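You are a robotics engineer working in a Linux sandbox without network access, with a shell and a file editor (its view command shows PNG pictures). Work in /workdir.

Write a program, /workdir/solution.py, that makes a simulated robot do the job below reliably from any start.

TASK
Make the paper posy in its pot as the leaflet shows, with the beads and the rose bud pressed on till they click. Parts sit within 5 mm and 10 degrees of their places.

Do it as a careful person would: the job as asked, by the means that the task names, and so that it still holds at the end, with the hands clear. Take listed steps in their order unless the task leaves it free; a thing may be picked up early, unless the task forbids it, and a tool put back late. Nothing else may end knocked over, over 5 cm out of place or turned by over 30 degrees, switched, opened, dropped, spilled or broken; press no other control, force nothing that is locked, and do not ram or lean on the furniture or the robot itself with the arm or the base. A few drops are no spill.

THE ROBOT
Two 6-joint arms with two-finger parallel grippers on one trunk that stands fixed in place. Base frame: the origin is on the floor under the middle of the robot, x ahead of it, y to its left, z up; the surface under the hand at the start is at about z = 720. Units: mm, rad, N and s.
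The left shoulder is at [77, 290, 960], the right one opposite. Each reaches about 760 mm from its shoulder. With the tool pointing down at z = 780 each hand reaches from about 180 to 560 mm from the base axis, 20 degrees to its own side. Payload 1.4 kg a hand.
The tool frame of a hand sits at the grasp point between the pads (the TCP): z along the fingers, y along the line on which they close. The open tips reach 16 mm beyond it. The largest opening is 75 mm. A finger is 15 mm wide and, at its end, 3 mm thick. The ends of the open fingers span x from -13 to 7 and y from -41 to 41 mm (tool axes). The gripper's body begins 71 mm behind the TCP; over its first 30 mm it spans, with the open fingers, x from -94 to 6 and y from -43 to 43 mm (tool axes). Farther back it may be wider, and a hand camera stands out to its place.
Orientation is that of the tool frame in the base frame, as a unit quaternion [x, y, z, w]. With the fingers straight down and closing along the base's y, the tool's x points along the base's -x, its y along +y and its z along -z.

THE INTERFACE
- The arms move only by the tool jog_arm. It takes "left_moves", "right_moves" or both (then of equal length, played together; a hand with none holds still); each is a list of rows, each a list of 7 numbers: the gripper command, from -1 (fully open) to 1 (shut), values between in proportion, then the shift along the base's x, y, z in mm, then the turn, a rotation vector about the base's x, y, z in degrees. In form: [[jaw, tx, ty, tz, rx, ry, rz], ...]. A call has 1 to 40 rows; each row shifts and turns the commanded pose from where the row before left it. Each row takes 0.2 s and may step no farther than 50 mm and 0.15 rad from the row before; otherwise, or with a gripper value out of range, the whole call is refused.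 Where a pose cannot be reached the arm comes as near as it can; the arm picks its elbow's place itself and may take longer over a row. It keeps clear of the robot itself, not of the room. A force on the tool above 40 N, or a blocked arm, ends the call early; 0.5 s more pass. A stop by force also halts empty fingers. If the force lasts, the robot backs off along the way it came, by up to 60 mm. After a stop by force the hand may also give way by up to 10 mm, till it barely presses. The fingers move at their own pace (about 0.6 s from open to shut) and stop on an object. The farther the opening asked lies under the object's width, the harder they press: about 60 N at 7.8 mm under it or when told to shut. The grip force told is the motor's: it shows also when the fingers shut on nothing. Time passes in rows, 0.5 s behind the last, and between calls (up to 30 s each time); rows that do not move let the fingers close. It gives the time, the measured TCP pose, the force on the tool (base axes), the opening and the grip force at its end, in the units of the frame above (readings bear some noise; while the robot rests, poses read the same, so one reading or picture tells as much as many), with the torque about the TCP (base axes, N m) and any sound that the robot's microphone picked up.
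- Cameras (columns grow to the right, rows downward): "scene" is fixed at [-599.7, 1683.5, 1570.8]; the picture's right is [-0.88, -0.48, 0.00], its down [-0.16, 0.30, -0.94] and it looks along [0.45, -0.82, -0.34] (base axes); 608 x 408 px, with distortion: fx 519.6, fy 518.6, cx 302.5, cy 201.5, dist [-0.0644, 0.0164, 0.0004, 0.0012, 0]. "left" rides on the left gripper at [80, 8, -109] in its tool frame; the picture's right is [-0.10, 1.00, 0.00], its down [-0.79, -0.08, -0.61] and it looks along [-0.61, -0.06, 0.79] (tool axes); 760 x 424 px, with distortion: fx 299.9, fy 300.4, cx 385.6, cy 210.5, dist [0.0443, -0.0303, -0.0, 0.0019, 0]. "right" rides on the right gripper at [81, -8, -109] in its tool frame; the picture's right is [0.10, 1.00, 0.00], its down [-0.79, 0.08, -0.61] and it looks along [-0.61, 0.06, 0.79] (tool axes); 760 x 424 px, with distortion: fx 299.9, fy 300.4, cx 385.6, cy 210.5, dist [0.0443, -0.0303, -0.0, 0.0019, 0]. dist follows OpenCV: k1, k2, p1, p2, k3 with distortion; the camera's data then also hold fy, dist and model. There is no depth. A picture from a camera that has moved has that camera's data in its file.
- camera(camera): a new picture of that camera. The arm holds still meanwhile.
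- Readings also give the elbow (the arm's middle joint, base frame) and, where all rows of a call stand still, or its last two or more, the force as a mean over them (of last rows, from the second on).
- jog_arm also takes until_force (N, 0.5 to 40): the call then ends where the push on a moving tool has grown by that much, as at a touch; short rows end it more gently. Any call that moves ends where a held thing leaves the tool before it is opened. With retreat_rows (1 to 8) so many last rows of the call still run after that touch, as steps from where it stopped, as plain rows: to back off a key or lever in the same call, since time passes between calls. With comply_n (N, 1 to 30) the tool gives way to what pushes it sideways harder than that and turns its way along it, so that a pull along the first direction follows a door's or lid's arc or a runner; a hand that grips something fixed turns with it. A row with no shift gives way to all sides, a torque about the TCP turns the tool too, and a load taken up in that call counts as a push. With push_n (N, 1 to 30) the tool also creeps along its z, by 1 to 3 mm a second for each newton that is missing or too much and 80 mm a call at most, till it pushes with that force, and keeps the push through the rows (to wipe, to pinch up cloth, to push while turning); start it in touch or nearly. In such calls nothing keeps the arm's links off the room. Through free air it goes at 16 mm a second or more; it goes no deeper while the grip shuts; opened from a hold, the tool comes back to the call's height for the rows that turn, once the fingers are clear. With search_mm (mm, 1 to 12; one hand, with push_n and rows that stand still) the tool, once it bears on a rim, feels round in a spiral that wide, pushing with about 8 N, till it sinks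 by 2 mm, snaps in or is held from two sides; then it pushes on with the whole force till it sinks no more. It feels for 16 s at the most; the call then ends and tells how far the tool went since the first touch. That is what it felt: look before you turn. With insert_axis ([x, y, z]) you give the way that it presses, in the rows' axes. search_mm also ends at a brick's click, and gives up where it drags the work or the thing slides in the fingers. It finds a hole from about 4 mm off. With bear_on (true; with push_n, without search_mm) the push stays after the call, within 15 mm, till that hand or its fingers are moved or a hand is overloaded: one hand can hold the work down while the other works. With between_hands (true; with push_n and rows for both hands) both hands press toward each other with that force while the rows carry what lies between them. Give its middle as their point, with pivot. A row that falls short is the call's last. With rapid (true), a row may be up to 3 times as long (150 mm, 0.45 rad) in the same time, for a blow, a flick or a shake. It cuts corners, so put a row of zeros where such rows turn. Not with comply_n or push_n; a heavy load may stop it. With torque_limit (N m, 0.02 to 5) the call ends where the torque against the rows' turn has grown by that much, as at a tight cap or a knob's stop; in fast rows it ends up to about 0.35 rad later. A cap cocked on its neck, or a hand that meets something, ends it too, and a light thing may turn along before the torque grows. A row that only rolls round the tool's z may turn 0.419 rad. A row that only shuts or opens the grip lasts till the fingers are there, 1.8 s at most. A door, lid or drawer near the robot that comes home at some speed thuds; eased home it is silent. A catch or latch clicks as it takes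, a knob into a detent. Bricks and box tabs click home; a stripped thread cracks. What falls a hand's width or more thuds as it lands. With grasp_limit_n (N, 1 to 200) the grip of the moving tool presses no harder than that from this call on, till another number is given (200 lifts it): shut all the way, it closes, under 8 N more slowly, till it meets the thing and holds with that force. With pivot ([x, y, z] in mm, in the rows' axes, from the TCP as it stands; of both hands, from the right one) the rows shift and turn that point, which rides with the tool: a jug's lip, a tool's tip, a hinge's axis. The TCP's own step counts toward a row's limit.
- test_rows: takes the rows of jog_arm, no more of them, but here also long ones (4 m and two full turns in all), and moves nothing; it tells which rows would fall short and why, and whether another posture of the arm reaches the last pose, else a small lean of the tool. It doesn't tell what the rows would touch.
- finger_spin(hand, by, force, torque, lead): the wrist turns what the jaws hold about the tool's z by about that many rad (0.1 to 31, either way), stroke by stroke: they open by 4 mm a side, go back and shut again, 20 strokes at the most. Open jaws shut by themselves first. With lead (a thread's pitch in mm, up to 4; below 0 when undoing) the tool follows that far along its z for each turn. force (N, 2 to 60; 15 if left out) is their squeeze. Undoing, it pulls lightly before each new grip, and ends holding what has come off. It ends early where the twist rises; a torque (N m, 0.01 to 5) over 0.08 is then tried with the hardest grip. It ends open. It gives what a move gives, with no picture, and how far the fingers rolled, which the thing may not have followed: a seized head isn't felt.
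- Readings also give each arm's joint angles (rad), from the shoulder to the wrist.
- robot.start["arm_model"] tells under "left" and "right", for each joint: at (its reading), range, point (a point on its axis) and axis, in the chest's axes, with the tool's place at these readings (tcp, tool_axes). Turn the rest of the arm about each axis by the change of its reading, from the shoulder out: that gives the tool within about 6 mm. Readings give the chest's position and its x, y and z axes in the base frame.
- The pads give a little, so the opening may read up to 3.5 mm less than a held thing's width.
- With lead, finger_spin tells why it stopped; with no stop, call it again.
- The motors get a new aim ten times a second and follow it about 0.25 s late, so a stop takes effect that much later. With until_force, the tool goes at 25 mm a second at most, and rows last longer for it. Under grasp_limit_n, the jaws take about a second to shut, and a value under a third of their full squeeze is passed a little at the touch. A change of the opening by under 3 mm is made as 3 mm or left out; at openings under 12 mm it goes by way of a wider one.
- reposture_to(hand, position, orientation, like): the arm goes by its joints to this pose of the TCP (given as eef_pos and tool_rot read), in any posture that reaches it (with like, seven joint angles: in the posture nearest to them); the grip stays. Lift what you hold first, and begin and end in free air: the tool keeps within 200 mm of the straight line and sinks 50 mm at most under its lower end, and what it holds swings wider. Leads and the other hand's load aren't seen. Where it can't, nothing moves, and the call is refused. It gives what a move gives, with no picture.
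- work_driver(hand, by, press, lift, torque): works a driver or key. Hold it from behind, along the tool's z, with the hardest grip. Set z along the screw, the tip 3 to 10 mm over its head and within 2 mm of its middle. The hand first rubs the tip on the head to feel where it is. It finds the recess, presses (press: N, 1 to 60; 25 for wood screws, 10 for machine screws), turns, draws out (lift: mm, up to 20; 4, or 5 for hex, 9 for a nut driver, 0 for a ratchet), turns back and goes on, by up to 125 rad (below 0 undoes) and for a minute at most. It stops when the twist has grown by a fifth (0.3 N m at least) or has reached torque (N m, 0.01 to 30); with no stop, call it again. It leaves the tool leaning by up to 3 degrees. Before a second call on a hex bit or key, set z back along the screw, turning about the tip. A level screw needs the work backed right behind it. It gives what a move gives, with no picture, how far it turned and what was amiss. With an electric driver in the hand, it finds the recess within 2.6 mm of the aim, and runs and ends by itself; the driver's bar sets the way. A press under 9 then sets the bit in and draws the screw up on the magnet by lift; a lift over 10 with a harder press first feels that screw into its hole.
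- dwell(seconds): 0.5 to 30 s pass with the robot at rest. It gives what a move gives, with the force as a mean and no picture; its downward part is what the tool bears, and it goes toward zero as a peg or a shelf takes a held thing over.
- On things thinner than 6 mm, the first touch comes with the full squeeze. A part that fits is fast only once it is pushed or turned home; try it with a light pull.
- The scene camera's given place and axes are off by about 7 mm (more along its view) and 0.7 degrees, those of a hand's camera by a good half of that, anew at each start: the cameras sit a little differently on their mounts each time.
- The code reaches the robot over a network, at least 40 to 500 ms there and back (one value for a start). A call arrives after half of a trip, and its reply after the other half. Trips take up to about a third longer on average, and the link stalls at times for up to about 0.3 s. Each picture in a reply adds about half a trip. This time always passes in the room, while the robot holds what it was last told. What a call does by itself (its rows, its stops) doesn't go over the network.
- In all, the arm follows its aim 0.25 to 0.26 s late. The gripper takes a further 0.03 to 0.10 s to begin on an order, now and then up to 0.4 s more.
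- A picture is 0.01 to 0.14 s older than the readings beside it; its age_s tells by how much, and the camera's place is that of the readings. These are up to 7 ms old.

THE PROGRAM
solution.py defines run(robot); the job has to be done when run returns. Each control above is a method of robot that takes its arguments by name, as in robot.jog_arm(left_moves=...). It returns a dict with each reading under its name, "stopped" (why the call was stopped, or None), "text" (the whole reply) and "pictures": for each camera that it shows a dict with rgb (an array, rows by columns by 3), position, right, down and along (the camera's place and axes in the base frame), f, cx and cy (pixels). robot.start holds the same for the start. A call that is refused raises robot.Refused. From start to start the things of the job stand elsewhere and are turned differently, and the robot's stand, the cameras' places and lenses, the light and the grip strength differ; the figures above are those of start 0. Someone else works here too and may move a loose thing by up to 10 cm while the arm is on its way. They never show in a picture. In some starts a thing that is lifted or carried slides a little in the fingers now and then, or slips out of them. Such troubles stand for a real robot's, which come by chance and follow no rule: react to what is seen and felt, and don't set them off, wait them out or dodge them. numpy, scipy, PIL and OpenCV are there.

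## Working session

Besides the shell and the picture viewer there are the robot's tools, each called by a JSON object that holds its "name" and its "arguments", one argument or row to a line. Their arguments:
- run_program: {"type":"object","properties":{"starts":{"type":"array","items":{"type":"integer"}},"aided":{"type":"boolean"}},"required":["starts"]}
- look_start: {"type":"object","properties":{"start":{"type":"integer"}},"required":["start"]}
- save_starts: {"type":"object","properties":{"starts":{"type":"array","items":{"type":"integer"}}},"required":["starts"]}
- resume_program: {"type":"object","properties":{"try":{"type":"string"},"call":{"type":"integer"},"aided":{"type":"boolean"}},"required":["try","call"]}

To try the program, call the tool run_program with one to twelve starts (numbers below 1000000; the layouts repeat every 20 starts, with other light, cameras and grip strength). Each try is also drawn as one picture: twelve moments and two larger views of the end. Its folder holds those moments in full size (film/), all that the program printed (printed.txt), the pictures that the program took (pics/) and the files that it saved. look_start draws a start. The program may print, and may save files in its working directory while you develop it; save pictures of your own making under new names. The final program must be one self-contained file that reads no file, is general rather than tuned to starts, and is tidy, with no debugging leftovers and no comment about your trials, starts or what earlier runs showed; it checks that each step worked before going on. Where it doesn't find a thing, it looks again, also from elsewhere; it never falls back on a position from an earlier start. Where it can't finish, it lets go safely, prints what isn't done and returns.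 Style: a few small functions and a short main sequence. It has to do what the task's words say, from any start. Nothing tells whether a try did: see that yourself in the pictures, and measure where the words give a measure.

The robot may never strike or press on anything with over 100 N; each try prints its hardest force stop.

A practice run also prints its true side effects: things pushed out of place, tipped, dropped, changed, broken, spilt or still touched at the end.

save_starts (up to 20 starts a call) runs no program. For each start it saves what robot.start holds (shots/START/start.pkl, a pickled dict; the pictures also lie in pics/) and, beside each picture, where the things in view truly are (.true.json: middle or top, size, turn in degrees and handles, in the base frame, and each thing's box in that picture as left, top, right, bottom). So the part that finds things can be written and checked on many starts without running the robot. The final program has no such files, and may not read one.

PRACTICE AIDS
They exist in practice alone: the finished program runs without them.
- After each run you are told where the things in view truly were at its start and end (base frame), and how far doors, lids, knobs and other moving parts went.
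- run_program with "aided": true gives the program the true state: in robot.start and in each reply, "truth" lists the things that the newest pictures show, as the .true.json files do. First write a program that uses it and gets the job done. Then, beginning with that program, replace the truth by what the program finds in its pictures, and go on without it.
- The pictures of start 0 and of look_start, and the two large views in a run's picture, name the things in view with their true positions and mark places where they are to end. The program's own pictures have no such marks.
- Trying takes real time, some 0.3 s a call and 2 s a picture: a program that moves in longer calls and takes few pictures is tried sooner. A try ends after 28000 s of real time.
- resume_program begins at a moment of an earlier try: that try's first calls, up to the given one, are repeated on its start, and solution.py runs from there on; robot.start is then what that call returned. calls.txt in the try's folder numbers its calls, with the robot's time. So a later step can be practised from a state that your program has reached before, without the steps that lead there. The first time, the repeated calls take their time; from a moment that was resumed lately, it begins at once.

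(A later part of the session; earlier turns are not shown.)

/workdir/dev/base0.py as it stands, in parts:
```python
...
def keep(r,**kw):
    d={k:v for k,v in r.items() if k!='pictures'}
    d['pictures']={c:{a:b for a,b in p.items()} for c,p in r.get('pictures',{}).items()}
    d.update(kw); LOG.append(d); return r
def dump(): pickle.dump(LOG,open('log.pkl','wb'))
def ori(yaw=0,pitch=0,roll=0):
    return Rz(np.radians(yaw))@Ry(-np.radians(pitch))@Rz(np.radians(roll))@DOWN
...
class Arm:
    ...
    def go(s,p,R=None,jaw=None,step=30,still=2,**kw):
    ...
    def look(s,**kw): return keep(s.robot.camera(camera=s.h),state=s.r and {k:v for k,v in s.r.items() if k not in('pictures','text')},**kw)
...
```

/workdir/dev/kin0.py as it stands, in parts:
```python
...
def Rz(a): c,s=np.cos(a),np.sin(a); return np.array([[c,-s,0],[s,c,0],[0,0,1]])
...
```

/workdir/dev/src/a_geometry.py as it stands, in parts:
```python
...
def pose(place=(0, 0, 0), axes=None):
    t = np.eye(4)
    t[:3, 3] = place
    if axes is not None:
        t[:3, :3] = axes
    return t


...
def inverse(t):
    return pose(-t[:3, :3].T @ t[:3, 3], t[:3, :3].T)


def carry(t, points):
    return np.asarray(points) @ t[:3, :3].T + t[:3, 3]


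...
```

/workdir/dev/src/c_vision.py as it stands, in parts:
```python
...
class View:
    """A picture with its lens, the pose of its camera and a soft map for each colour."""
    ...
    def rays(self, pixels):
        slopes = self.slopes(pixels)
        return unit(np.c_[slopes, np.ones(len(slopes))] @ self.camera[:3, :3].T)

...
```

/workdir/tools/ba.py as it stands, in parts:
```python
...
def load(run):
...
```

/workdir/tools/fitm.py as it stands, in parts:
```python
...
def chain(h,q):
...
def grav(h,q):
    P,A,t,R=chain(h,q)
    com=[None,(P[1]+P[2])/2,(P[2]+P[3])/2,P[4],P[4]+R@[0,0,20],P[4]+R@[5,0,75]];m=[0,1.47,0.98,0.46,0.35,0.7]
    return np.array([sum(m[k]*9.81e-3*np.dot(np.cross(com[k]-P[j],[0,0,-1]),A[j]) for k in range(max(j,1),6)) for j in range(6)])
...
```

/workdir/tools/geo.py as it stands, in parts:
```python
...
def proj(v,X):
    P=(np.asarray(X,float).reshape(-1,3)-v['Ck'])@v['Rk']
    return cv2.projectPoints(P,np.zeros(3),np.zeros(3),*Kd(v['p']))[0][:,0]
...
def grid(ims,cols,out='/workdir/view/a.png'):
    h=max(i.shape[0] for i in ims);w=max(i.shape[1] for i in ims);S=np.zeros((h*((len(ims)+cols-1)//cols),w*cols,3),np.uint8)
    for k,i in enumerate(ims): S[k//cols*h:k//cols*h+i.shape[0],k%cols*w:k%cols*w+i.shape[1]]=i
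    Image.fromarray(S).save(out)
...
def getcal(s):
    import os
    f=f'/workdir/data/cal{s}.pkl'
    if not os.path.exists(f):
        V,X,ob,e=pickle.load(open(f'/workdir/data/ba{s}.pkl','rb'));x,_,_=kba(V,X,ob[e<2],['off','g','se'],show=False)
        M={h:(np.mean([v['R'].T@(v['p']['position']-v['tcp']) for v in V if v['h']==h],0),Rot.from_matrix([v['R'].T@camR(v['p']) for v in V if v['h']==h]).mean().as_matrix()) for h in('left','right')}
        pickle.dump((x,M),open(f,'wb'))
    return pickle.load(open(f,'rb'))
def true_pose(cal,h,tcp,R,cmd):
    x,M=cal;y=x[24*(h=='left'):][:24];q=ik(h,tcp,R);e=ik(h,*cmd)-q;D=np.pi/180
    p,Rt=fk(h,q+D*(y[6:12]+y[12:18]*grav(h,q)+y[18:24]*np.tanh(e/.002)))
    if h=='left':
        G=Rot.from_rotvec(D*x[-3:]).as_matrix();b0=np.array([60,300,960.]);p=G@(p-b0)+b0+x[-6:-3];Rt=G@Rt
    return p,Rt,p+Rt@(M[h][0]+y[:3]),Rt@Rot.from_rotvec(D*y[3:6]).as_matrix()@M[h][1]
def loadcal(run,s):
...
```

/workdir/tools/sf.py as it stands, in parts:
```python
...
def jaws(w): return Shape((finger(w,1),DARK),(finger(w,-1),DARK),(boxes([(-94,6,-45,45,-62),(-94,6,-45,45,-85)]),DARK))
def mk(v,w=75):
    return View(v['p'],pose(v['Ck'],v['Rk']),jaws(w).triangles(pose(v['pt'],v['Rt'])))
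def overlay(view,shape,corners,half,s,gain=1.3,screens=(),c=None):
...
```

View /workdir/view/a.png

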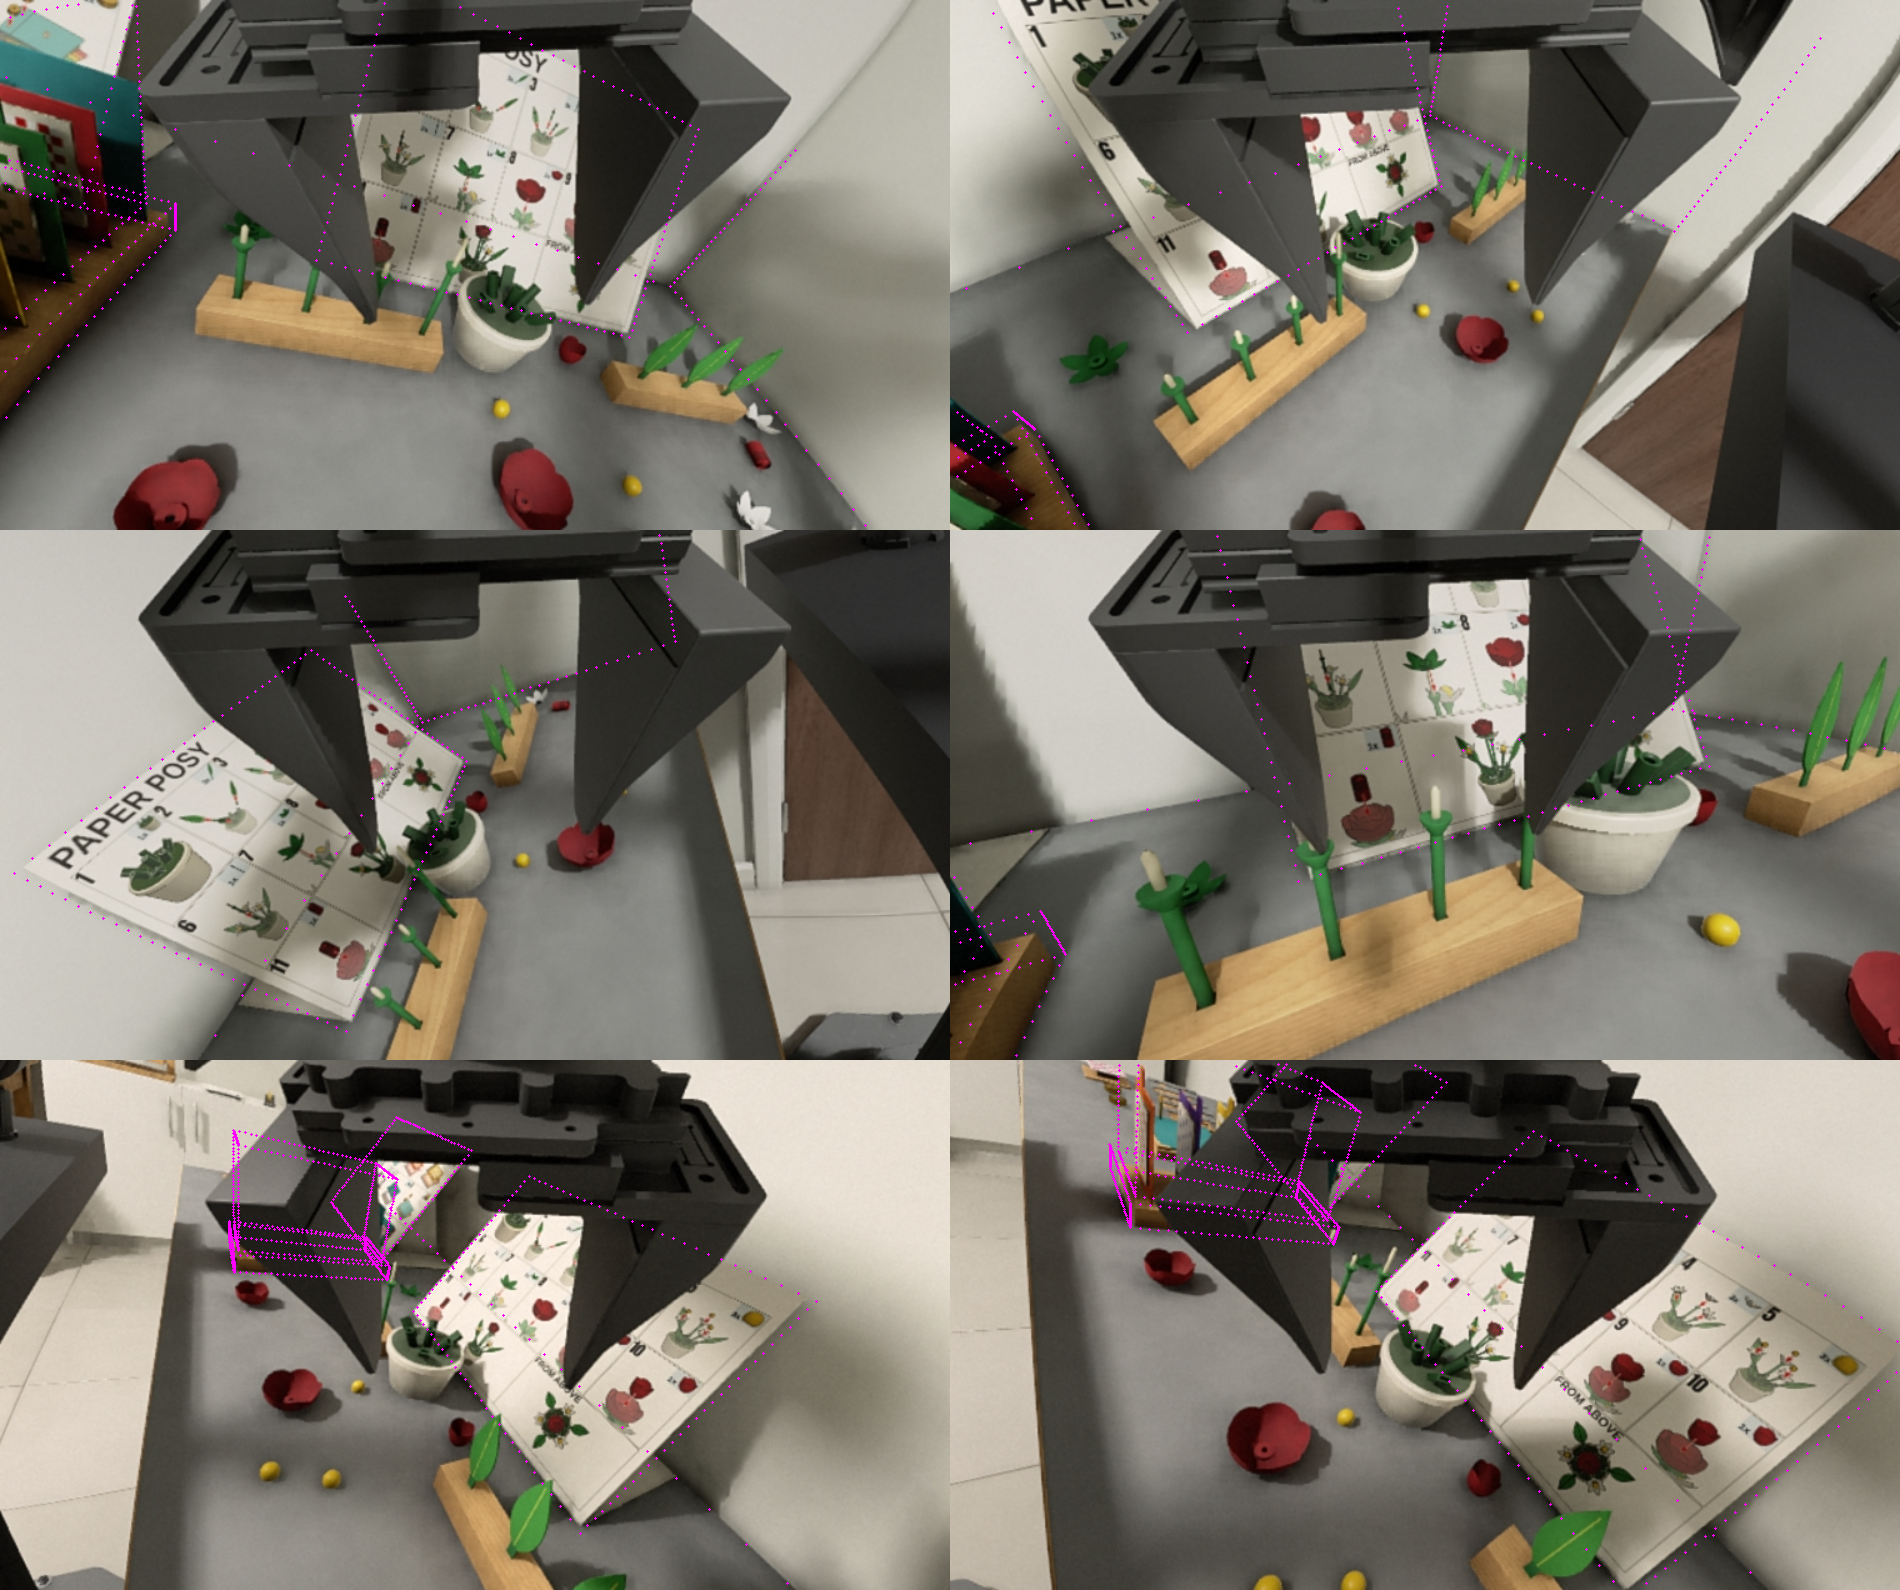

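```bash
cd /workdir
cat > dev/e5.py <<'E'
import sys;sys.path.insert(0,'/workdir/tools')
import geo
CAL=geo.getcal(0)
def truth_of(h,p,R): return geo.true_pose(CAL,h,np.array(p),R,(np.array(p),R))[:2]
def aim_for(h,p,R):
    a,B=np.array(p,float),R
    for i in range(6):
        t,Rt=truth_of(h,a,B);a=a+p-t;B=R@Rt.T@B
    return a,B
def run(robot):
    keep(robot.start)
    np.set_printoptions(precision=1,suppress=True,linewidth=200)
    L=Arm(robot,'left');A=Arm(robot,'right');h='right'
    L.go([300,250,1000],ori(0,0))
    def to(p,R,fb=2,**k):
        a,B=aim_for(h,np.array(p,float),R);r=A.go(a,B,**k)
        for i in range(fb):
            e=a-r[h+'_eef_pos'];r=A.go(A.p+e,A.R)
        return r
    R=ori(26,25)
    to([500,-85,850],R,0,jaw=0.5)
    A.look()
    for d,n in (([-.44,.9,0],10),([.44,-.9,0],14),([-.44,.9,0],8),([0,0,1],6),([0,0,-1],8),([.9,.44,0],6),([-.9,-.44,0],6)):
        for i in range(n): A.go(A.p+np.array(d)*.8,A.R,still=1);A.look()
    top=np.array([516.1,-75.1,799.4])
    to(top+[0,0,30]-R[:,2]*10,R);A.look()
    to(top+[0,0,-6]-R[:,2]*10,R,3);A.look()
    print('F0',robot.dwell(seconds=1)[h+'_force'])
    A.go(A.p,jaw=1,still=6);A.look()
    A.go(A.p+[0,0,25]);A.look()
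    print('F1',robot.dwell(seconds=1)['text'][-700:])
    A.go(A.p+[0,0,25]);A.look()
    print('F1',robot.dwell(seconds=1)[h+'_force'])
    A.go(A.p+[-60,0,0]);A.go(A.p+[-70,110,0],Rz(.9)@A.R);A.look()
    print('F2',robot.dwell(seconds=1)[h+'_force'])
    A.go(A.p+[0,0,-52],step=8);A.look()
    A.go(A.p,jaw=0.4,still=4)
    A.go(A.p+[0,0,80]);A.look()
    dump()
E
cat dev/base0.py dev/e5.py > solution.py
```

```text
(no output)
```

{"name": "run_program", "arguments": {
  "starts": [0],
  "aided": true
}}

```text
start 0: the program ran to its end; ended at 131 s after 146 calls; force stops 0; side effects: none; picture: runs/010_start0/film.png
truly, at the start (base frame, mm): posy pot middle [518.0, -77.0, 763.0], turned 86.0 degrees; paper leaf middle [489.0, -257.0, 782.0], turned 0.0 degrees; paper leaf middle [489.0, -323.0, 782.0], turned 0.0 degrees; paper leaf middle [489.0, -389.0, 782.0], turned 0.0 degrees; short stem middle [490.0, 152.0, 770.0], turned -90.0 degrees; star flower middle [358.0, -331.0, 728.0], turned 110.0 degrees; short stem middle [490.0, 102.0, 770.0], turned -90.0 degrees; star flower middle [328.0, -483.0, 728.0], turned 117.0 degrees; short stem middle [490.0, 52.0, 770.0], turned -90.0 degrees; star flower middle [477.0, -464.0, 728.0], turned 164.0 degrees; long stem middle [490.0, 2.0, 791.0], turned -90.0 degrees; rose calyx middle [613.0, 180.0, 725.0], turned 120.0 degrees; large petal cup middle [365.0, -86.0, 733.0], turned -58.0 degrees; middle petal cup middle [346.0, 134.0, 733.0], turned -97.0 degrees; small petal cup middle [524.0, -186.0, 732.0], turned 71.0 degrees; yellow bead middle [382.0, -198.0, 727.0], turned 45.0 degrees
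truly, at the end (base frame, mm): posy pot middle [372.0, 14.0, 763.0], turned 141.0 degrees; paper leaf middle [489.0, -257.0, 782.0], turned 0.0 degrees; paper leaf middle [489.0, -323.0, 782.0], turned 0.0 degrees; paper leaf middle [489.0, -389.0, 782.0], turned 0.0 degrees; short stem middle [490.0, 152.0, 770.0], turned -90.0 degrees; star flower middle [358.0, -331.0, 728.0], turned 110.0 degrees; short stem middle [490.0, 102.0, 770.0], turned -90.0 degrees; star flower middle [328.0, -483.0, 728.0], turned 117.0 degrees; short stem middle [490.0, 52.0, 770.0], turned -90.0 degrees; star flower middle [477.0, -464.0, 728.0], turned 164.0 degrees; long stem middle [490.0, 2.0, 791.0], turned -90.0 degrees; rose calyx middle [613.0, 180.0, 725.0], turned 120.0 degrees; large petal cup middle [358.0, -84.0, 733.0], turned -36.0 degrees; middle petal cup middle [346.0, 134.0, 733.0], turned -97.0 degrees; small petal cup middle [524.0, -186.0, 732.0], turned 71.0 degrees; yellow bead middle [382.0, -198.0, 727.0], turned 45.0 degrees
w 18.3  
right [504. -83. 854.] err [-0.4 -0.7 -0.4] [-0.3 -0.1 -0.1] F [1.2, 0.5, 0.0] w 18.3  
right [504. -84. 854.] err [-0.2 -0.5 -1.1] [-0.4  0.1 -0. ] F [2.4, -0.1, 0.5] w 18.3  
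right [503. -84. 854.] err [-1.  -1.  -2.4] [-0.5  0.2 -0. ] F [1.8, 0.1, -0.4] w 18.3  
right [502. -84. 854.] err [-0.9 -0.9 -2.2] [-0.5  0.2 -0. ] F [2.7, 1.7, -0.1] w 18.3  
right [516. -79. 845.] err [-0.6 -0.4  2.2] [-0.1 -0.4 -0.1] F [-1.3, -1.0, 1.6] w 18.3  
right [517. -79. 843.] err [-0.9 -0.5  2.1] [-0.3 -0.2 -0.1] F [-1.4, -2.0, -1.2] w 18.3  
right [517. -79. 843.] err [-1.1 -0.7  1.9] [-0.3 -0.2 -0.1] F [-2.6, -0.8, 0.4] w 18.3  
right [517. -79. 809.] err [-0.4  0.1  4.4] [-0.3 -0.3 -0.1] F [1.4, 0.6, 0.2] w 18.3  
right [517. -79. 804.] err [-0.9  0.   3.4] [-0.3 -0.3 -0.1] F [1.1, 0.4, 1.2] w 18.3  
right [517. -79. 805.] err [-1.5 -0.2  2. ] [-0.3 -0.3 -0.1] F [-1.0, 0.0, -0.9] w 18.3  
right [518. -79. 807.] err [-1.2  0.1  1.3] [-0.3 -0.3 -0.1] F [-2.6, -1.2, 0.2] w 18.3  
F0 [-2.1, -0.5, -0.6]
right [518. -79. 807.] err [-0.9 -0.4  1.3] [ 0.1 -0.2 -0.3] F [-0.4, 0.9, -0.3] w 10.8  
right [518. -79. 832.] err [ -9.9  -4.8 -22.1] [-1.2  2.2 -0.4] F [-0.7, -1.0, -7.5] w 10.5  
F1 0, 1.0, -0.001, 0.002]
left_force: [0.1, 0.4, -0.2]
left_mean force: [0.25, -0.17, 0.07]
left_torque: [0.02, -0.04, 0.03]
left_width: 75.0
left_grip_force: 0.0
left_joint angles: [0.176, 0.061, 0.0, 1.686, 1.391, 1.569, 0.176]
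left_elbow: [94.9, 294.1, 1223.9]
right_eef_pos: [507.9, -83.7, 809.7]
right_tool_rot: [-0.226, 0.953, 0.047, 0.195]
right_force: [-1.0, 0.6, -6.7]
right_mean force: [-1.46, -0.64, -6.17]
right_torque: [0.1, -0.14, -0.03]
right_width: 10.5
right_grip_force: 60.1
right_joint angles: [0.449, 0.803, 0.0, 1.396, 0.539, 1.562, -0.016]
right_elbow: [248.9, -208.8, 1142.9]
chest position: [0.1, 0.1, 960.0]
chest axes: [[1.0, 0.0, -0.0001], [0.0, 1.0, 0.0], [0.0001, 0.0, 1.0]]
right [518. -79. 857.] err [-22.6  -9.7 -38.2] [-2.9  5.8 -0.1] F [-2.8, -0.8, -7.4] w 10.5  
F1 [-0.3, 0.9, -7.4]
right [458. -79. 857.] err [-19.1  -9.9 -29.5] [-2.7  5.4  0.3] F [1.8, 1.2, -6.7] w 10.5  
right [388.  31. 857.] err [-12.7 -14.1 -24. ] [-3.4  3.  -0.4] F [-1.8, -2.1, -7.3] w 10.5  
F2 [-2.0, -1.2, -7.1]
right [388.  31. 805.] err [-12.4 -14.2   5.6] [-3.4  3.  -0.4] F [0.3, -0.6, 7.8] w 10.5  
right [388.  31. 805.] err [ -9.3 -10.2   4.1] [-2.5  2.2 -0.4] F [-0.8, -0.9, 4.1] w 22.0  
right [388.  31. 885.] err [-1.4 -1.9 -4.4] [-0.8  0.2 -0.2] F [-1.4, -1.4, -1.4] w 22.6
```

```bash
cd /workdir
cat > /tmp/q1.py <<'E'
exec(open('/workdir/tools/sf.py').read())
from geo import *
from geo import grid as ggrid
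V=loadcal('010_start0',0)[:59]
L=pickle.load(open('/workdir/runs/010_start0/log.pkl','rb'))
cm=[r['cmd'] for r in L[1:] if 'cmd' in r and r['cmd'][0]=='right']
sift=cv2.SIFT_create(1500,contrastThreshold=.02)
def feat(v):
    g=cv2.cvtColor(v['p']['rgb'],cv2.COLOR_RGB2GRAY);return g
x,M=getcal(0);y=x[:24]
# track with optical flow from first picture; depth from table plane / leaflet plane
v0=V[0];g0=feat(v0);w0=mk(v0,19)
pts=cv2.goodFeaturesToTrack(g0,600,.01,6)[:,0]
r=w0.rays(pts);t1=(714.4-w0.eye[2])/r[:,2];n=np.array([1,0,-.59]);t2=(584-.59*720+3-w0.eye@n)/(r@n)
Xp=w0.eye+r*t2[:,None];ok=(t2>0)&(Xp[:,2]>740)&(Xp[:,2]<960)&(Xp[:,1]>-310)&(Xp[:,1]<100)&(cv2.erode(g0,np.ones((15,15)))[pts[:,1].astype(int),pts[:,0].astype(int)]>30)&(cv2.blur(g0,(25,25))[pts[:,1].astype(int),pts[:,0].astype(int)]>130)
pts=pts[ok];Xp=Xp[ok];print(len(pts))
from scipy.optimize import least_squares
out=[]
for k,v in enumerate(V):
    p1,st,_=cv2.calcOpticalFlowPyrLK(g0,feat(v),pts.astype(np.float32),None,winSize=(13,13),maxLevel=2)
    q=ik('right',v['s']['right_eef_pos'],Rot.from_quat(v['s']['right_tool_rot']).as_matrix())
    def cam(d):
        p,Rt=fk('right',q+DEG*(y[6:12]+y[12:18]*grav('right',q))+d*1e-3);return p,dict(v,Ck=p+Rt@(M['right'][0]+y[:3]),Rk=Rt@Rot.from_rotvec(DEG*y[3:6]).as_matrix()@M['right'][1])
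    if k==0:
        Xp=carry(pose(cam(np.zeros(6))[1]['Ck'],cam(np.zeros(6))[1]['Rk'])@inverse(w0.camera),Xp)
    f=least_squares(lambda d:np.r_[(proj(cam(d)[1],Xp)-p1).ravel(),d*.3],np.zeros(6),loss='cauchy',f_scale=.2)
    if k==0:q0=q
    print(k,np.round((q-q0)*1e3,1)[:3],'cmd-read',np.round((ik('right',*cm[k][1:])-q)*1e3,1)[:3],'true-read',np.round(f.x,1),np.round(cam(f.x)[0]-cam(0*f.x)[0],2),np.median(abs(f.fun[:-6])).round(2))
rs=[r for r in L[1:] if 'cmd' in r and r['cmd'][0]=='right'][-7:-2]
for r in rs:
    q=ik('right',r['right_eef_pos'],Rot.from_quat(r['right_tool_rot']).as_matrix());P,A,t,R=chain('right',q)
    print('load',np.round((q-ik('right',*r['cmd'][1:]))*1e3),np.round([np.cross(t-P[j],[0,0,-7e-3])@A[j] for j in range(6)],2))
E
python3 /tmp/q1.py
```

```text
150
0 [0. 0. 0.] cmd-read [ -7.8  16.6 -16.1] true-read [-0. -0.  0.  0. -0. -0.] [-0. -0.  0.] 0.0
1 [-0.3  6.6 -6.9] cmd-read [-5.8 10.  -9.2] true-read [ 0.1 -0.2  0.8  0.   0.4  0.5] [-0.21 -0.1  -0.15] 0.22
2 [  0.3   9.3 -10.4] cmd-read [-4.7  7.3 -5.6] true-read [-0.9 -1.2  1.6  0.3  1.1  0.5] [-0.12 -0.71  0.08] 0.07
3 [  0.7   9.5 -11.2] cmd-read [-3.3  7.  -4.8] true-read [-1.2 -1.6  2.1  0.1  0.9  0.2] [-0.15 -0.9   0.07] 0.12
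4 [  0.7   9.5 -11.2] cmd-read [-1.6  7.  -4.8] true-read [-1.6  0.1  0.6  0.1  0.7  0.1] [ 0.21 -0.91 -0.23] 0.34
5 [  1.6   9.5 -10.6] cmd-read [-0.8  7.  -5.4] true-read [-2.1 -0.   0.6  0.3  0.6 -0.2] [ 0.28 -1.15 -0.18] 0.44
6 [  3.5   9.8 -11.1] cmd-read [-0.9  6.7 -4.8] true-read [-3.6 -0.5  0.6  0.8  0.2 -0.3] [ 0.5  -1.76 -0.01] 0.11
7 [  3.5   9.8 -11.1] cmd-read [ 0.9  6.7 -4.8] true-read [-3.7 -0.1  0.5  0.4  0.1 -0.5] [ 0.61 -1.74 -0.13] 0.36
8 [ 5.9  8.7 -9.5] cmd-read [ 0.2  7.9 -6.5] true-read [-4.5  0.9 -0.2 -0.2 -0.7 -0.1] [ 0.94 -1.88 -0.34] 0.18
9 [ 6.5  8.1 -8.4] cmd-read [ 1.4  8.5 -7.5] true-read [-4.3  0.6 -0.   0.3  0.2 -1.1] [ 0.87 -1.99 -0.28] 0.14
10 [ 8.1  8.4 -8.5] cmd-read [ 1.5  8.2 -7.5] true-read [-4.4  0.3 -0.2  0.9 -0.5 -1.4] [ 0.8  -2.   -0.15] 0.09
11 [ 8.3  8.7 -8.6] cmd-read [-0.4  7.9 -7.4] true-read [-4.3  0.5  0.1  0.2  0.  -0.9] [ 0.85 -1.95 -0.24] 0.21
12 [ 7.1  8.5 -8.3] cmd-read [-1.   8.  -7.7] true-read [-3.3  0.2 -0.2  1.1 -0.1 -0.6] [ 0.51 -1.55 -0.1 ] 0.09
13 [ 6.7  8.8 -6.7] cmd-read [-2.4  7.8 -9.3] true-read [-2.9  1.1 -2.7  3.8 -0.  -0. ] [ 0.49 -1.34  0.08] 0.08
14 [ 5.2  9.6 -9.4] cmd-read [-2.6  6.9 -6.6] true-read [-1.5  0.2  0.2  0.1  0.7  1. ] [ 0.26 -0.75 -0.14] 0.25
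15 [  3.3   9.7 -10.8] cmd-read [-2.4  6.8 -5.2] true-read [ 0.1  0.4  0.2  0.5  1.  -0.2] [-0.13 -0.21 -0.25] 0.13
16 [  3.    9.9 -11.1] cmd-read [-3.9  6.6 -4.9] true-read [ 0.2  0.2  0.3  0.6  0.9 -0. ] [-0.18 -0.17 -0.21] 0.12
17 [  0.5   9.7 -10.5] cmd-read [-3.1  6.8 -5.5] true-read [ 0.   0.2  0.   0.2 -0.1  0.3] [-0.1  -0.   -0.13] 0.09
18 [ 0.1  9.4 -9.9] cmd-read [-4.5  7.2 -6.1] true-read [ 0.1  0.6  0.  -0.3 -0.1  0.2] [-0.03  0.08 -0.26] 0.2
19 [ -2.4  10.3 -12.1] cmd-read [-3.7  6.3 -3.9] true-read [-0.1  0.2 -0.   1.1 -0.   0.2] [-0.23 -0.16 -0.17] 0.08
20 [ -2.6  10.  -12. ] cmd-read [-5.2  6.6 -4.1] true-read [-0.1  0.6  0.2  0.2 -0.1  0.1] [-0.15 -0.1  -0.38] 0.22
21 [ -4.1  11.3 -12.9] cmd-read [-5.5  5.4 -3.2] true-read [-0.1 -0.2 -0.1  1.7  0.7  0.2] [-0.24 -0.3   0.02] 0.11
22 [ -7.9  11.8 -14.2] cmd-read [-3.5  4.9 -2. ] true-read [ 0.  -0.6  1.3  0.5  0.3  0.2] [-0.4  -0.23 -0.14] 0.31
23 [ -8.1  12.3 -14.7] cmd-read [-5.   4.5 -1.6] true-read [ 0.2 -0.2 -0.   1.6 -0.2  1.2] [-0.39  0.02  0.01] 0.14
24 [ -8.5  11.  -12.9] cmd-read [-6.3  5.8 -3.5] true-read [-0.4  0.6 -0.1  0.3  0.1 -0.1] [ 0.02 -0.22 -0.24] 0.12
25 [ -8.3  11.  -13.4] cmd-read [-4.8  5.7 -2.9] true-read [-0.8  0.7 -0.2  0.4  0.2 -0.3] [ 0.09 -0.42 -0.29] 0.08
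26 [ -8.3  11.  -13.4] cmd-read [-3.   5.7 -2.8] true-read [-0.9  0.7 -0.2  0.2  0.1 -0.4] [ 0.13 -0.44 -0.31] 0.11
27 [ -7.6  12.2 -14.9] cmd-read [-2.   4.5 -1.2] true-read [-1.4  0.1 -0.2  1.6  0.1 -0.5] [ 0.03 -0.79 -0.09] 0.15
28 [ -6.8  11.2 -12.8] cmd-read [-1.1  5.4 -3.3] true-read [-2.9  0.1  0.6  0.4  0.8 -0.9] [ 0.44 -1.59 -0.26] 0.32
29 [ -5.6  11.4 -13. ] cmd-read [-0.5  5.2 -3. ] true-read [-4.1  0.4  0.5  0.5  0.2 -1.9] [ 0.65 -2.07 -0.36] 0.59
30 [ -4.8  10.3 -11.2] cmd-read [ 0.5  6.3 -4.8] true-read [-4.5  0.6  0.   0.3 -0.1 -1.9] [ 0.86 -2.11 -0.32] 0.22
31 [ -3.9  10.8 -11.6] cmd-read [ 1.3  5.8 -4.4] true-read [-4.5  0.6 -0.1  0.6  0.1 -1.5] [ 0.86 -2.13 -0.27] 0.19
32 [ -1.9  11.1 -12.6] cmd-read [ 1.   5.4 -3.4] true-read [-4.8  0.8  0.   0.6 -0.3 -1.3] [ 0.85 -2.23 -0.41] 0.26
33 [ -1.2  11.2 -13.1] cmd-read [ 0.4  4.4 -4.6] true-read [-5.2  0.7 -0.5  1.6 -1.1 -1.5] [ 0.8  -2.29 -0.26] 0.09
34 [ -0.9  12.2 -15.5] cmd-read [ 0.   2.4 -3.9] true-read [-4.6  0.8  0.1  0.2 -0.1 -1. ] [ 0.85 -2.11 -0.4 ] 0.25
35 [ -1.8  11.7 -14.4] cmd-read [ 1.   2.  -6.7] true-read [-4.4  0.8  0.1  0.2 -0.4 -0. ] [ 0.79 -1.95 -0.39] 0.73
36 [ -1.3  11.  -18.9] cmd-read [ 0.5  1.8 -4. ] true-read [-4.5  1.1 -0.1 -0.2 -0.3  0.1] [ 0.9  -1.97 -0.5 ] 0.36
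37 [ -1.3  10.9 -19.1] cmd-read [ 0.5  1.  -5.5] true-read [-4.5  1.5 -0.3 -0.4 -0.4 -0. ] [ 0.97 -1.92 -0.57] 0.33
38 [ -0.4  10.3 -22.2] cmd-read [-0.5  0.6 -4.2] true-read [-4.8  1.3 -0.   0.4 -1.8 -2. ] [ 0.76 -2.03 -0.61] 0.18
39 [ -0.3  12.1 -24.9] cmd-read [-0.6 -0.2  0.3] true-read [-4.9  0.4  0.1  0.1 -1.1  0.3] [ 0.89 -2.01 -0.22] 0.15
40 [ -0.6  11.5 -20.2] cmd-read [-0.3  1.3 -2.6] true-read [-4.3  0.5  0.1  1.2 -0.6  0.7] [ 0.51 -1.92 -0.35] 0.13
41 [ -0.7  13.3 -23.3] cmd-read [-0.1  0.4  2.1] true-read [-4.  -0.1  0.5  0.5 -0.2  1.6] [ 0.58 -1.78 -0.14] 0.22
42 [ -0.5  11.6 -18.8] cmd-read [-0.4  3.  -0.6] true-read [-4.2  0.2 -0.   1.5 -0.7  0.5] [ 0.51 -1.9  -0.18] 0.11
43 [  0.7  11.5 -18.9] cmd-read [-1.6  4.1  1.3] true-read [-5.3  0.9  0.1  0.3 -1.4 -0. ] [ 0.86 -2.21 -0.48] 0.25
44 [  0.3  13.5 -20.2] cmd-read [-1.2  3.   4.2] true-read [-4.6 -0.1  0.6  0.5 -0.8  1.1] [ 0.65 -2.   -0.16] 0.2
45 [  0.4  13.3 -19.4] cmd-read [-1.3  4.2  5.1] true-read [-4.8 -0.2  0.3  1.  -1.3  0.6] [ 0.65 -2.04 -0.05] 0.15
46 [  0.7  12.7 -16.2] cmd-read [-1.6  5.7  3.6] true-read [-4.7  0.2 -0.1  1.3 -1.4 -0.6] [ 0.64 -2.03 -0.17] 0.11
47 [  0.6  12.5 -14.8] cmd-read [-1.5  9.1 -3. ] true-read [-4.7  0.1 -0.3  1.7 -1.7 -0.9] [ 0.65 -1.99 -0.04] 0.09
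48 [ -0.6  16.1 -17.6] cmd-read [-0.3  8.6 -5.5] true-read [-3.4  0.3  0.2  0.1 -0.3  0. ] [ 0.6  -1.49 -0.2 ] 0.17
49 [ -0.6  19.9 -19.9] cmd-read [-0.3  7.9 -8.6] true-read [-3.3 -0.3 -0.   0.4 -0.2 -0.1] [ 0.65 -1.44  0.11] 0.13
50 [ -0.3  18.9 -17.6] cmd-read [ -0.6  12.2 -16.3] true-read [-3.7  0.  -0.7  2.1 -1.2 -1.1] [ 0.5  -1.62  0.09] 0.11
51 [  0.2  24.9 -29.2] cmd-read [ -1.1   9.3 -10. ] true-read [-3.9  0.1  0.3  0.6 -0.9  0.1] [ 0.53 -1.68 -0.19] 0.27
52 [  0.7  27.9 -33. ] cmd-read [ -1.6   9.5 -11.6] true-read [-4.2 -0.3 -0.1  1.3 -1.2 -0.2] [ 0.6  -1.81  0.07] 0.16
53 [  1.   27.7 -32.7] cmd-read [-1.8  6.5 -6.5] true-read [-4.5  0.  -0.   1.3 -1.3 -0.6] [ 0.63 -1.96 -0.08] 0.12
54 [  1.1  27.3 -32.1] cmd-read [-1.9  3.7 -1.7] true-read [-4.7  0.1 -0.   1.2 -1.6 -1. ] [ 0.67 -1.99 -0.09] 0.11
55 [  0.5  25.9 -23.3] cmd-read [-1.4  2.  -5.2] true-read [-3.9  0.7 -0.1  0.6 -0.5 -1.4] [ 0.67 -1.79 -0.36] 0.12
56 [  0.3  27.9 -24.9] cmd-read [-1.2 -3.2  1.8] true-read [-3.8 -0.3  1.2  0.1  0.4  1.1] [ 0.51 -1.84 -0.21] 0.14
57 [  0.8  24.8 -14.9] cmd-read [-1.6 -3.2 -3. ] true-read [-3.8  1.2  0.1  0.  -0.4  1.2] [ 0.61 -1.64 -0.6 ] 0.21
58 [  0.8  22.  -10.9] cmd-read [-1.6 -3.5 -1.7] true-read [-3.9  1.5  0.  -0.3 -0.6  0.6] [ 0.7  -1.64 -0.68] 0.34
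load [  1.  26.  36. -18.   5.   7.] [0.   3.34 2.01 0.38 0.   0.  ]
load [ 3. 50. 47. 16.  4.  4.] [0.   3.25 1.93 0.26 0.   0.  ]
load [-1. 50. 23. 32. -7. -3.] [ 0.    2.9   1.86  0.28 -0.   -0.  ]
load [-0. 27. 42.  8. 10.  4.] [ 0.    2.99  1.88  0.24  0.12 -0.01]
load [ -1. -17. -11. 105.  10.   3.] [ 0.    2.99  1.82  0.24  0.12 -0.01]
```

```bash
cd /workdir
python3 - <<'E'
import pickle,numpy as np,cv2
from PIL import Image
ims=[cv2.resize(pickle.load(open(f'shots/{s}/start.pkl','rb'))['pictures']['scene']['rgb'],None,fx=.8,fy=.8) for s in range(0,20,2)]
Image.fromarray(np.vstack([np.hstack(ims[:4]),np.hstack(ims[4:8])])).save('view/a.png')
E
ls runs/010_start0/film; grep -h "out of reach\|itself\|own" -r runs/*/printed.txt | head -5
```

```text
00_0s.png
01_11s.png
02_23s.png
03_35s.png
04_47s.png
05_59s.png
06_72s.png
07_84s.png
08_97s.png
09_110s.png
10_124s.png
11_131s.png
right hand out of reach, approached as far as the arm can: row 4 (row 4: the arm can't take that pose from this posture; short by 6.0 mm and 0.0 rad)
chest axes: [[1.0, 0.0, 0.0], [0.0, 1.0, 0.0], [0.0, 0.0, 1.0]] dict_keys(['stopped', 'text', 't', 'left_eef_pos', 'left_tool_rot', 'left_force', 'left_torque', 'left_width', 'left_grip_force', 'left_joint angles', 'left_elbow', 'right_eef_pos', 'right_tool_rot', 'right_force', 'right_torque', 'right_width', 'right_grip_force', 'right_joint angles', 'right_elbow', 'right hand out of reach, approached as far as the arm can', "right joints allow a turn about the tool's z of", 'chest position', 'chest axes', 'truth', 'pictures'])
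right hand out of reach, approached as far as the arm can: row 1 (row 1: the arm can't take that pose from this posture; short by 25.0 mm and 0.0 rad)
chest axes: [[1.0, 0.0, 0.0], [0.0, 1.0, 0.0], [0.0, 0.0, 1.0]] dict_keys(['stopped', 'text', 't', 'left_eef_pos', 'left_tool_rot', 'left_force', 'left_torque', 'left_width', 'left_grip_force', 'left_joint angles', 'left_elbow', 'right_eef_pos', 'right_tool_rot', 'right_force', 'right_torque', 'right_width', 'right_grip_force', 'right_joint angles', 'right_elbow', 'right hand out of reach, approached as far as the arm can', "right joints allow a turn about the tool's z of", 'chest position', 'chest axes', 'truth', 'pictures'])
```

View /workdir/runs/010_start0/film.png

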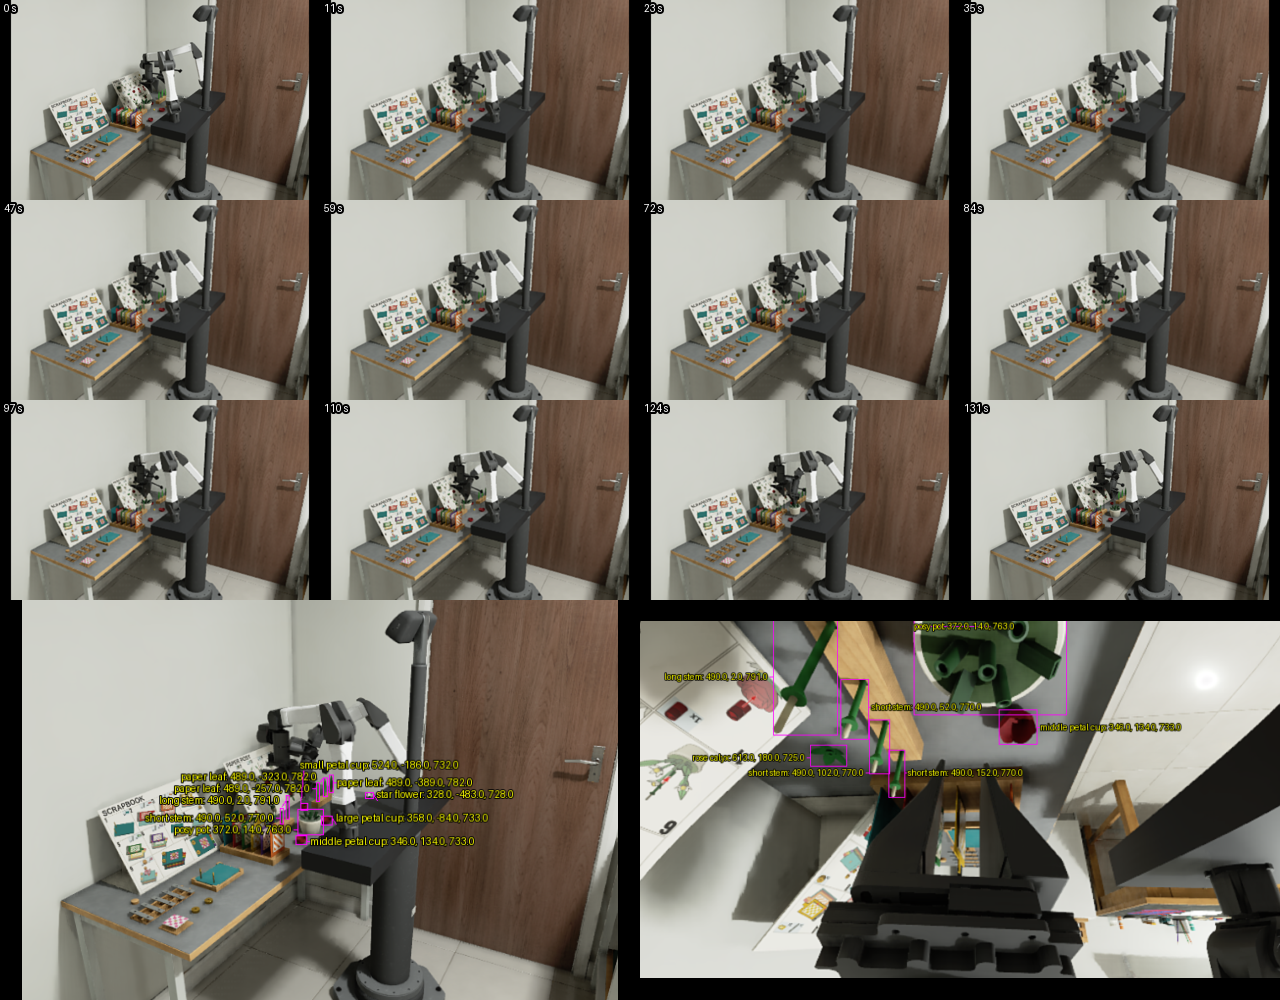

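```bash
cd /workdir; cat > /tmp/f0.py <<'E'
exec(open('/workdir/tools/sf.py').read())
out=[]
for s in range(3):
    V=pickle.load(open(f'/workdir/data/kba{s}.pkl','rb'))[0]
    for h in('right','left'):
        vs=[v for v in V[:80] if v['h']==h];v=vs[0]
        out.append((dict(v['p'],rgb=np.median([u['p']['rgb'] for u in vs],0).astype(np.uint8)),inverse(pose(v['pt'],v['Rt']))@pose(v['Ck'],v['Rk'])))
pickle.dump(out,open('/workdir/data/fing.pkl','wb'))
E
python3 /tmp/f0.py; cat > /tmp/f1.py <<'E'
exec(open('/workdir/tools/sf.py').read())
D=pickle.load(open('/workdir/data/fing.pkl','rb'))
W=[View(p,T) for p,T in D]
sh=jaws(75)
ims=[]
for w in (W[0],W[3]):
    for y in (40,-40): ims.append(overlay(w,sh,sh.corners,100,4.5,1.6,c=np.array([-15,y*1.1,-12.])))
geo.grid(ims,2)
E
python3 /tmp/f1.py
```

```text
(no output)
```

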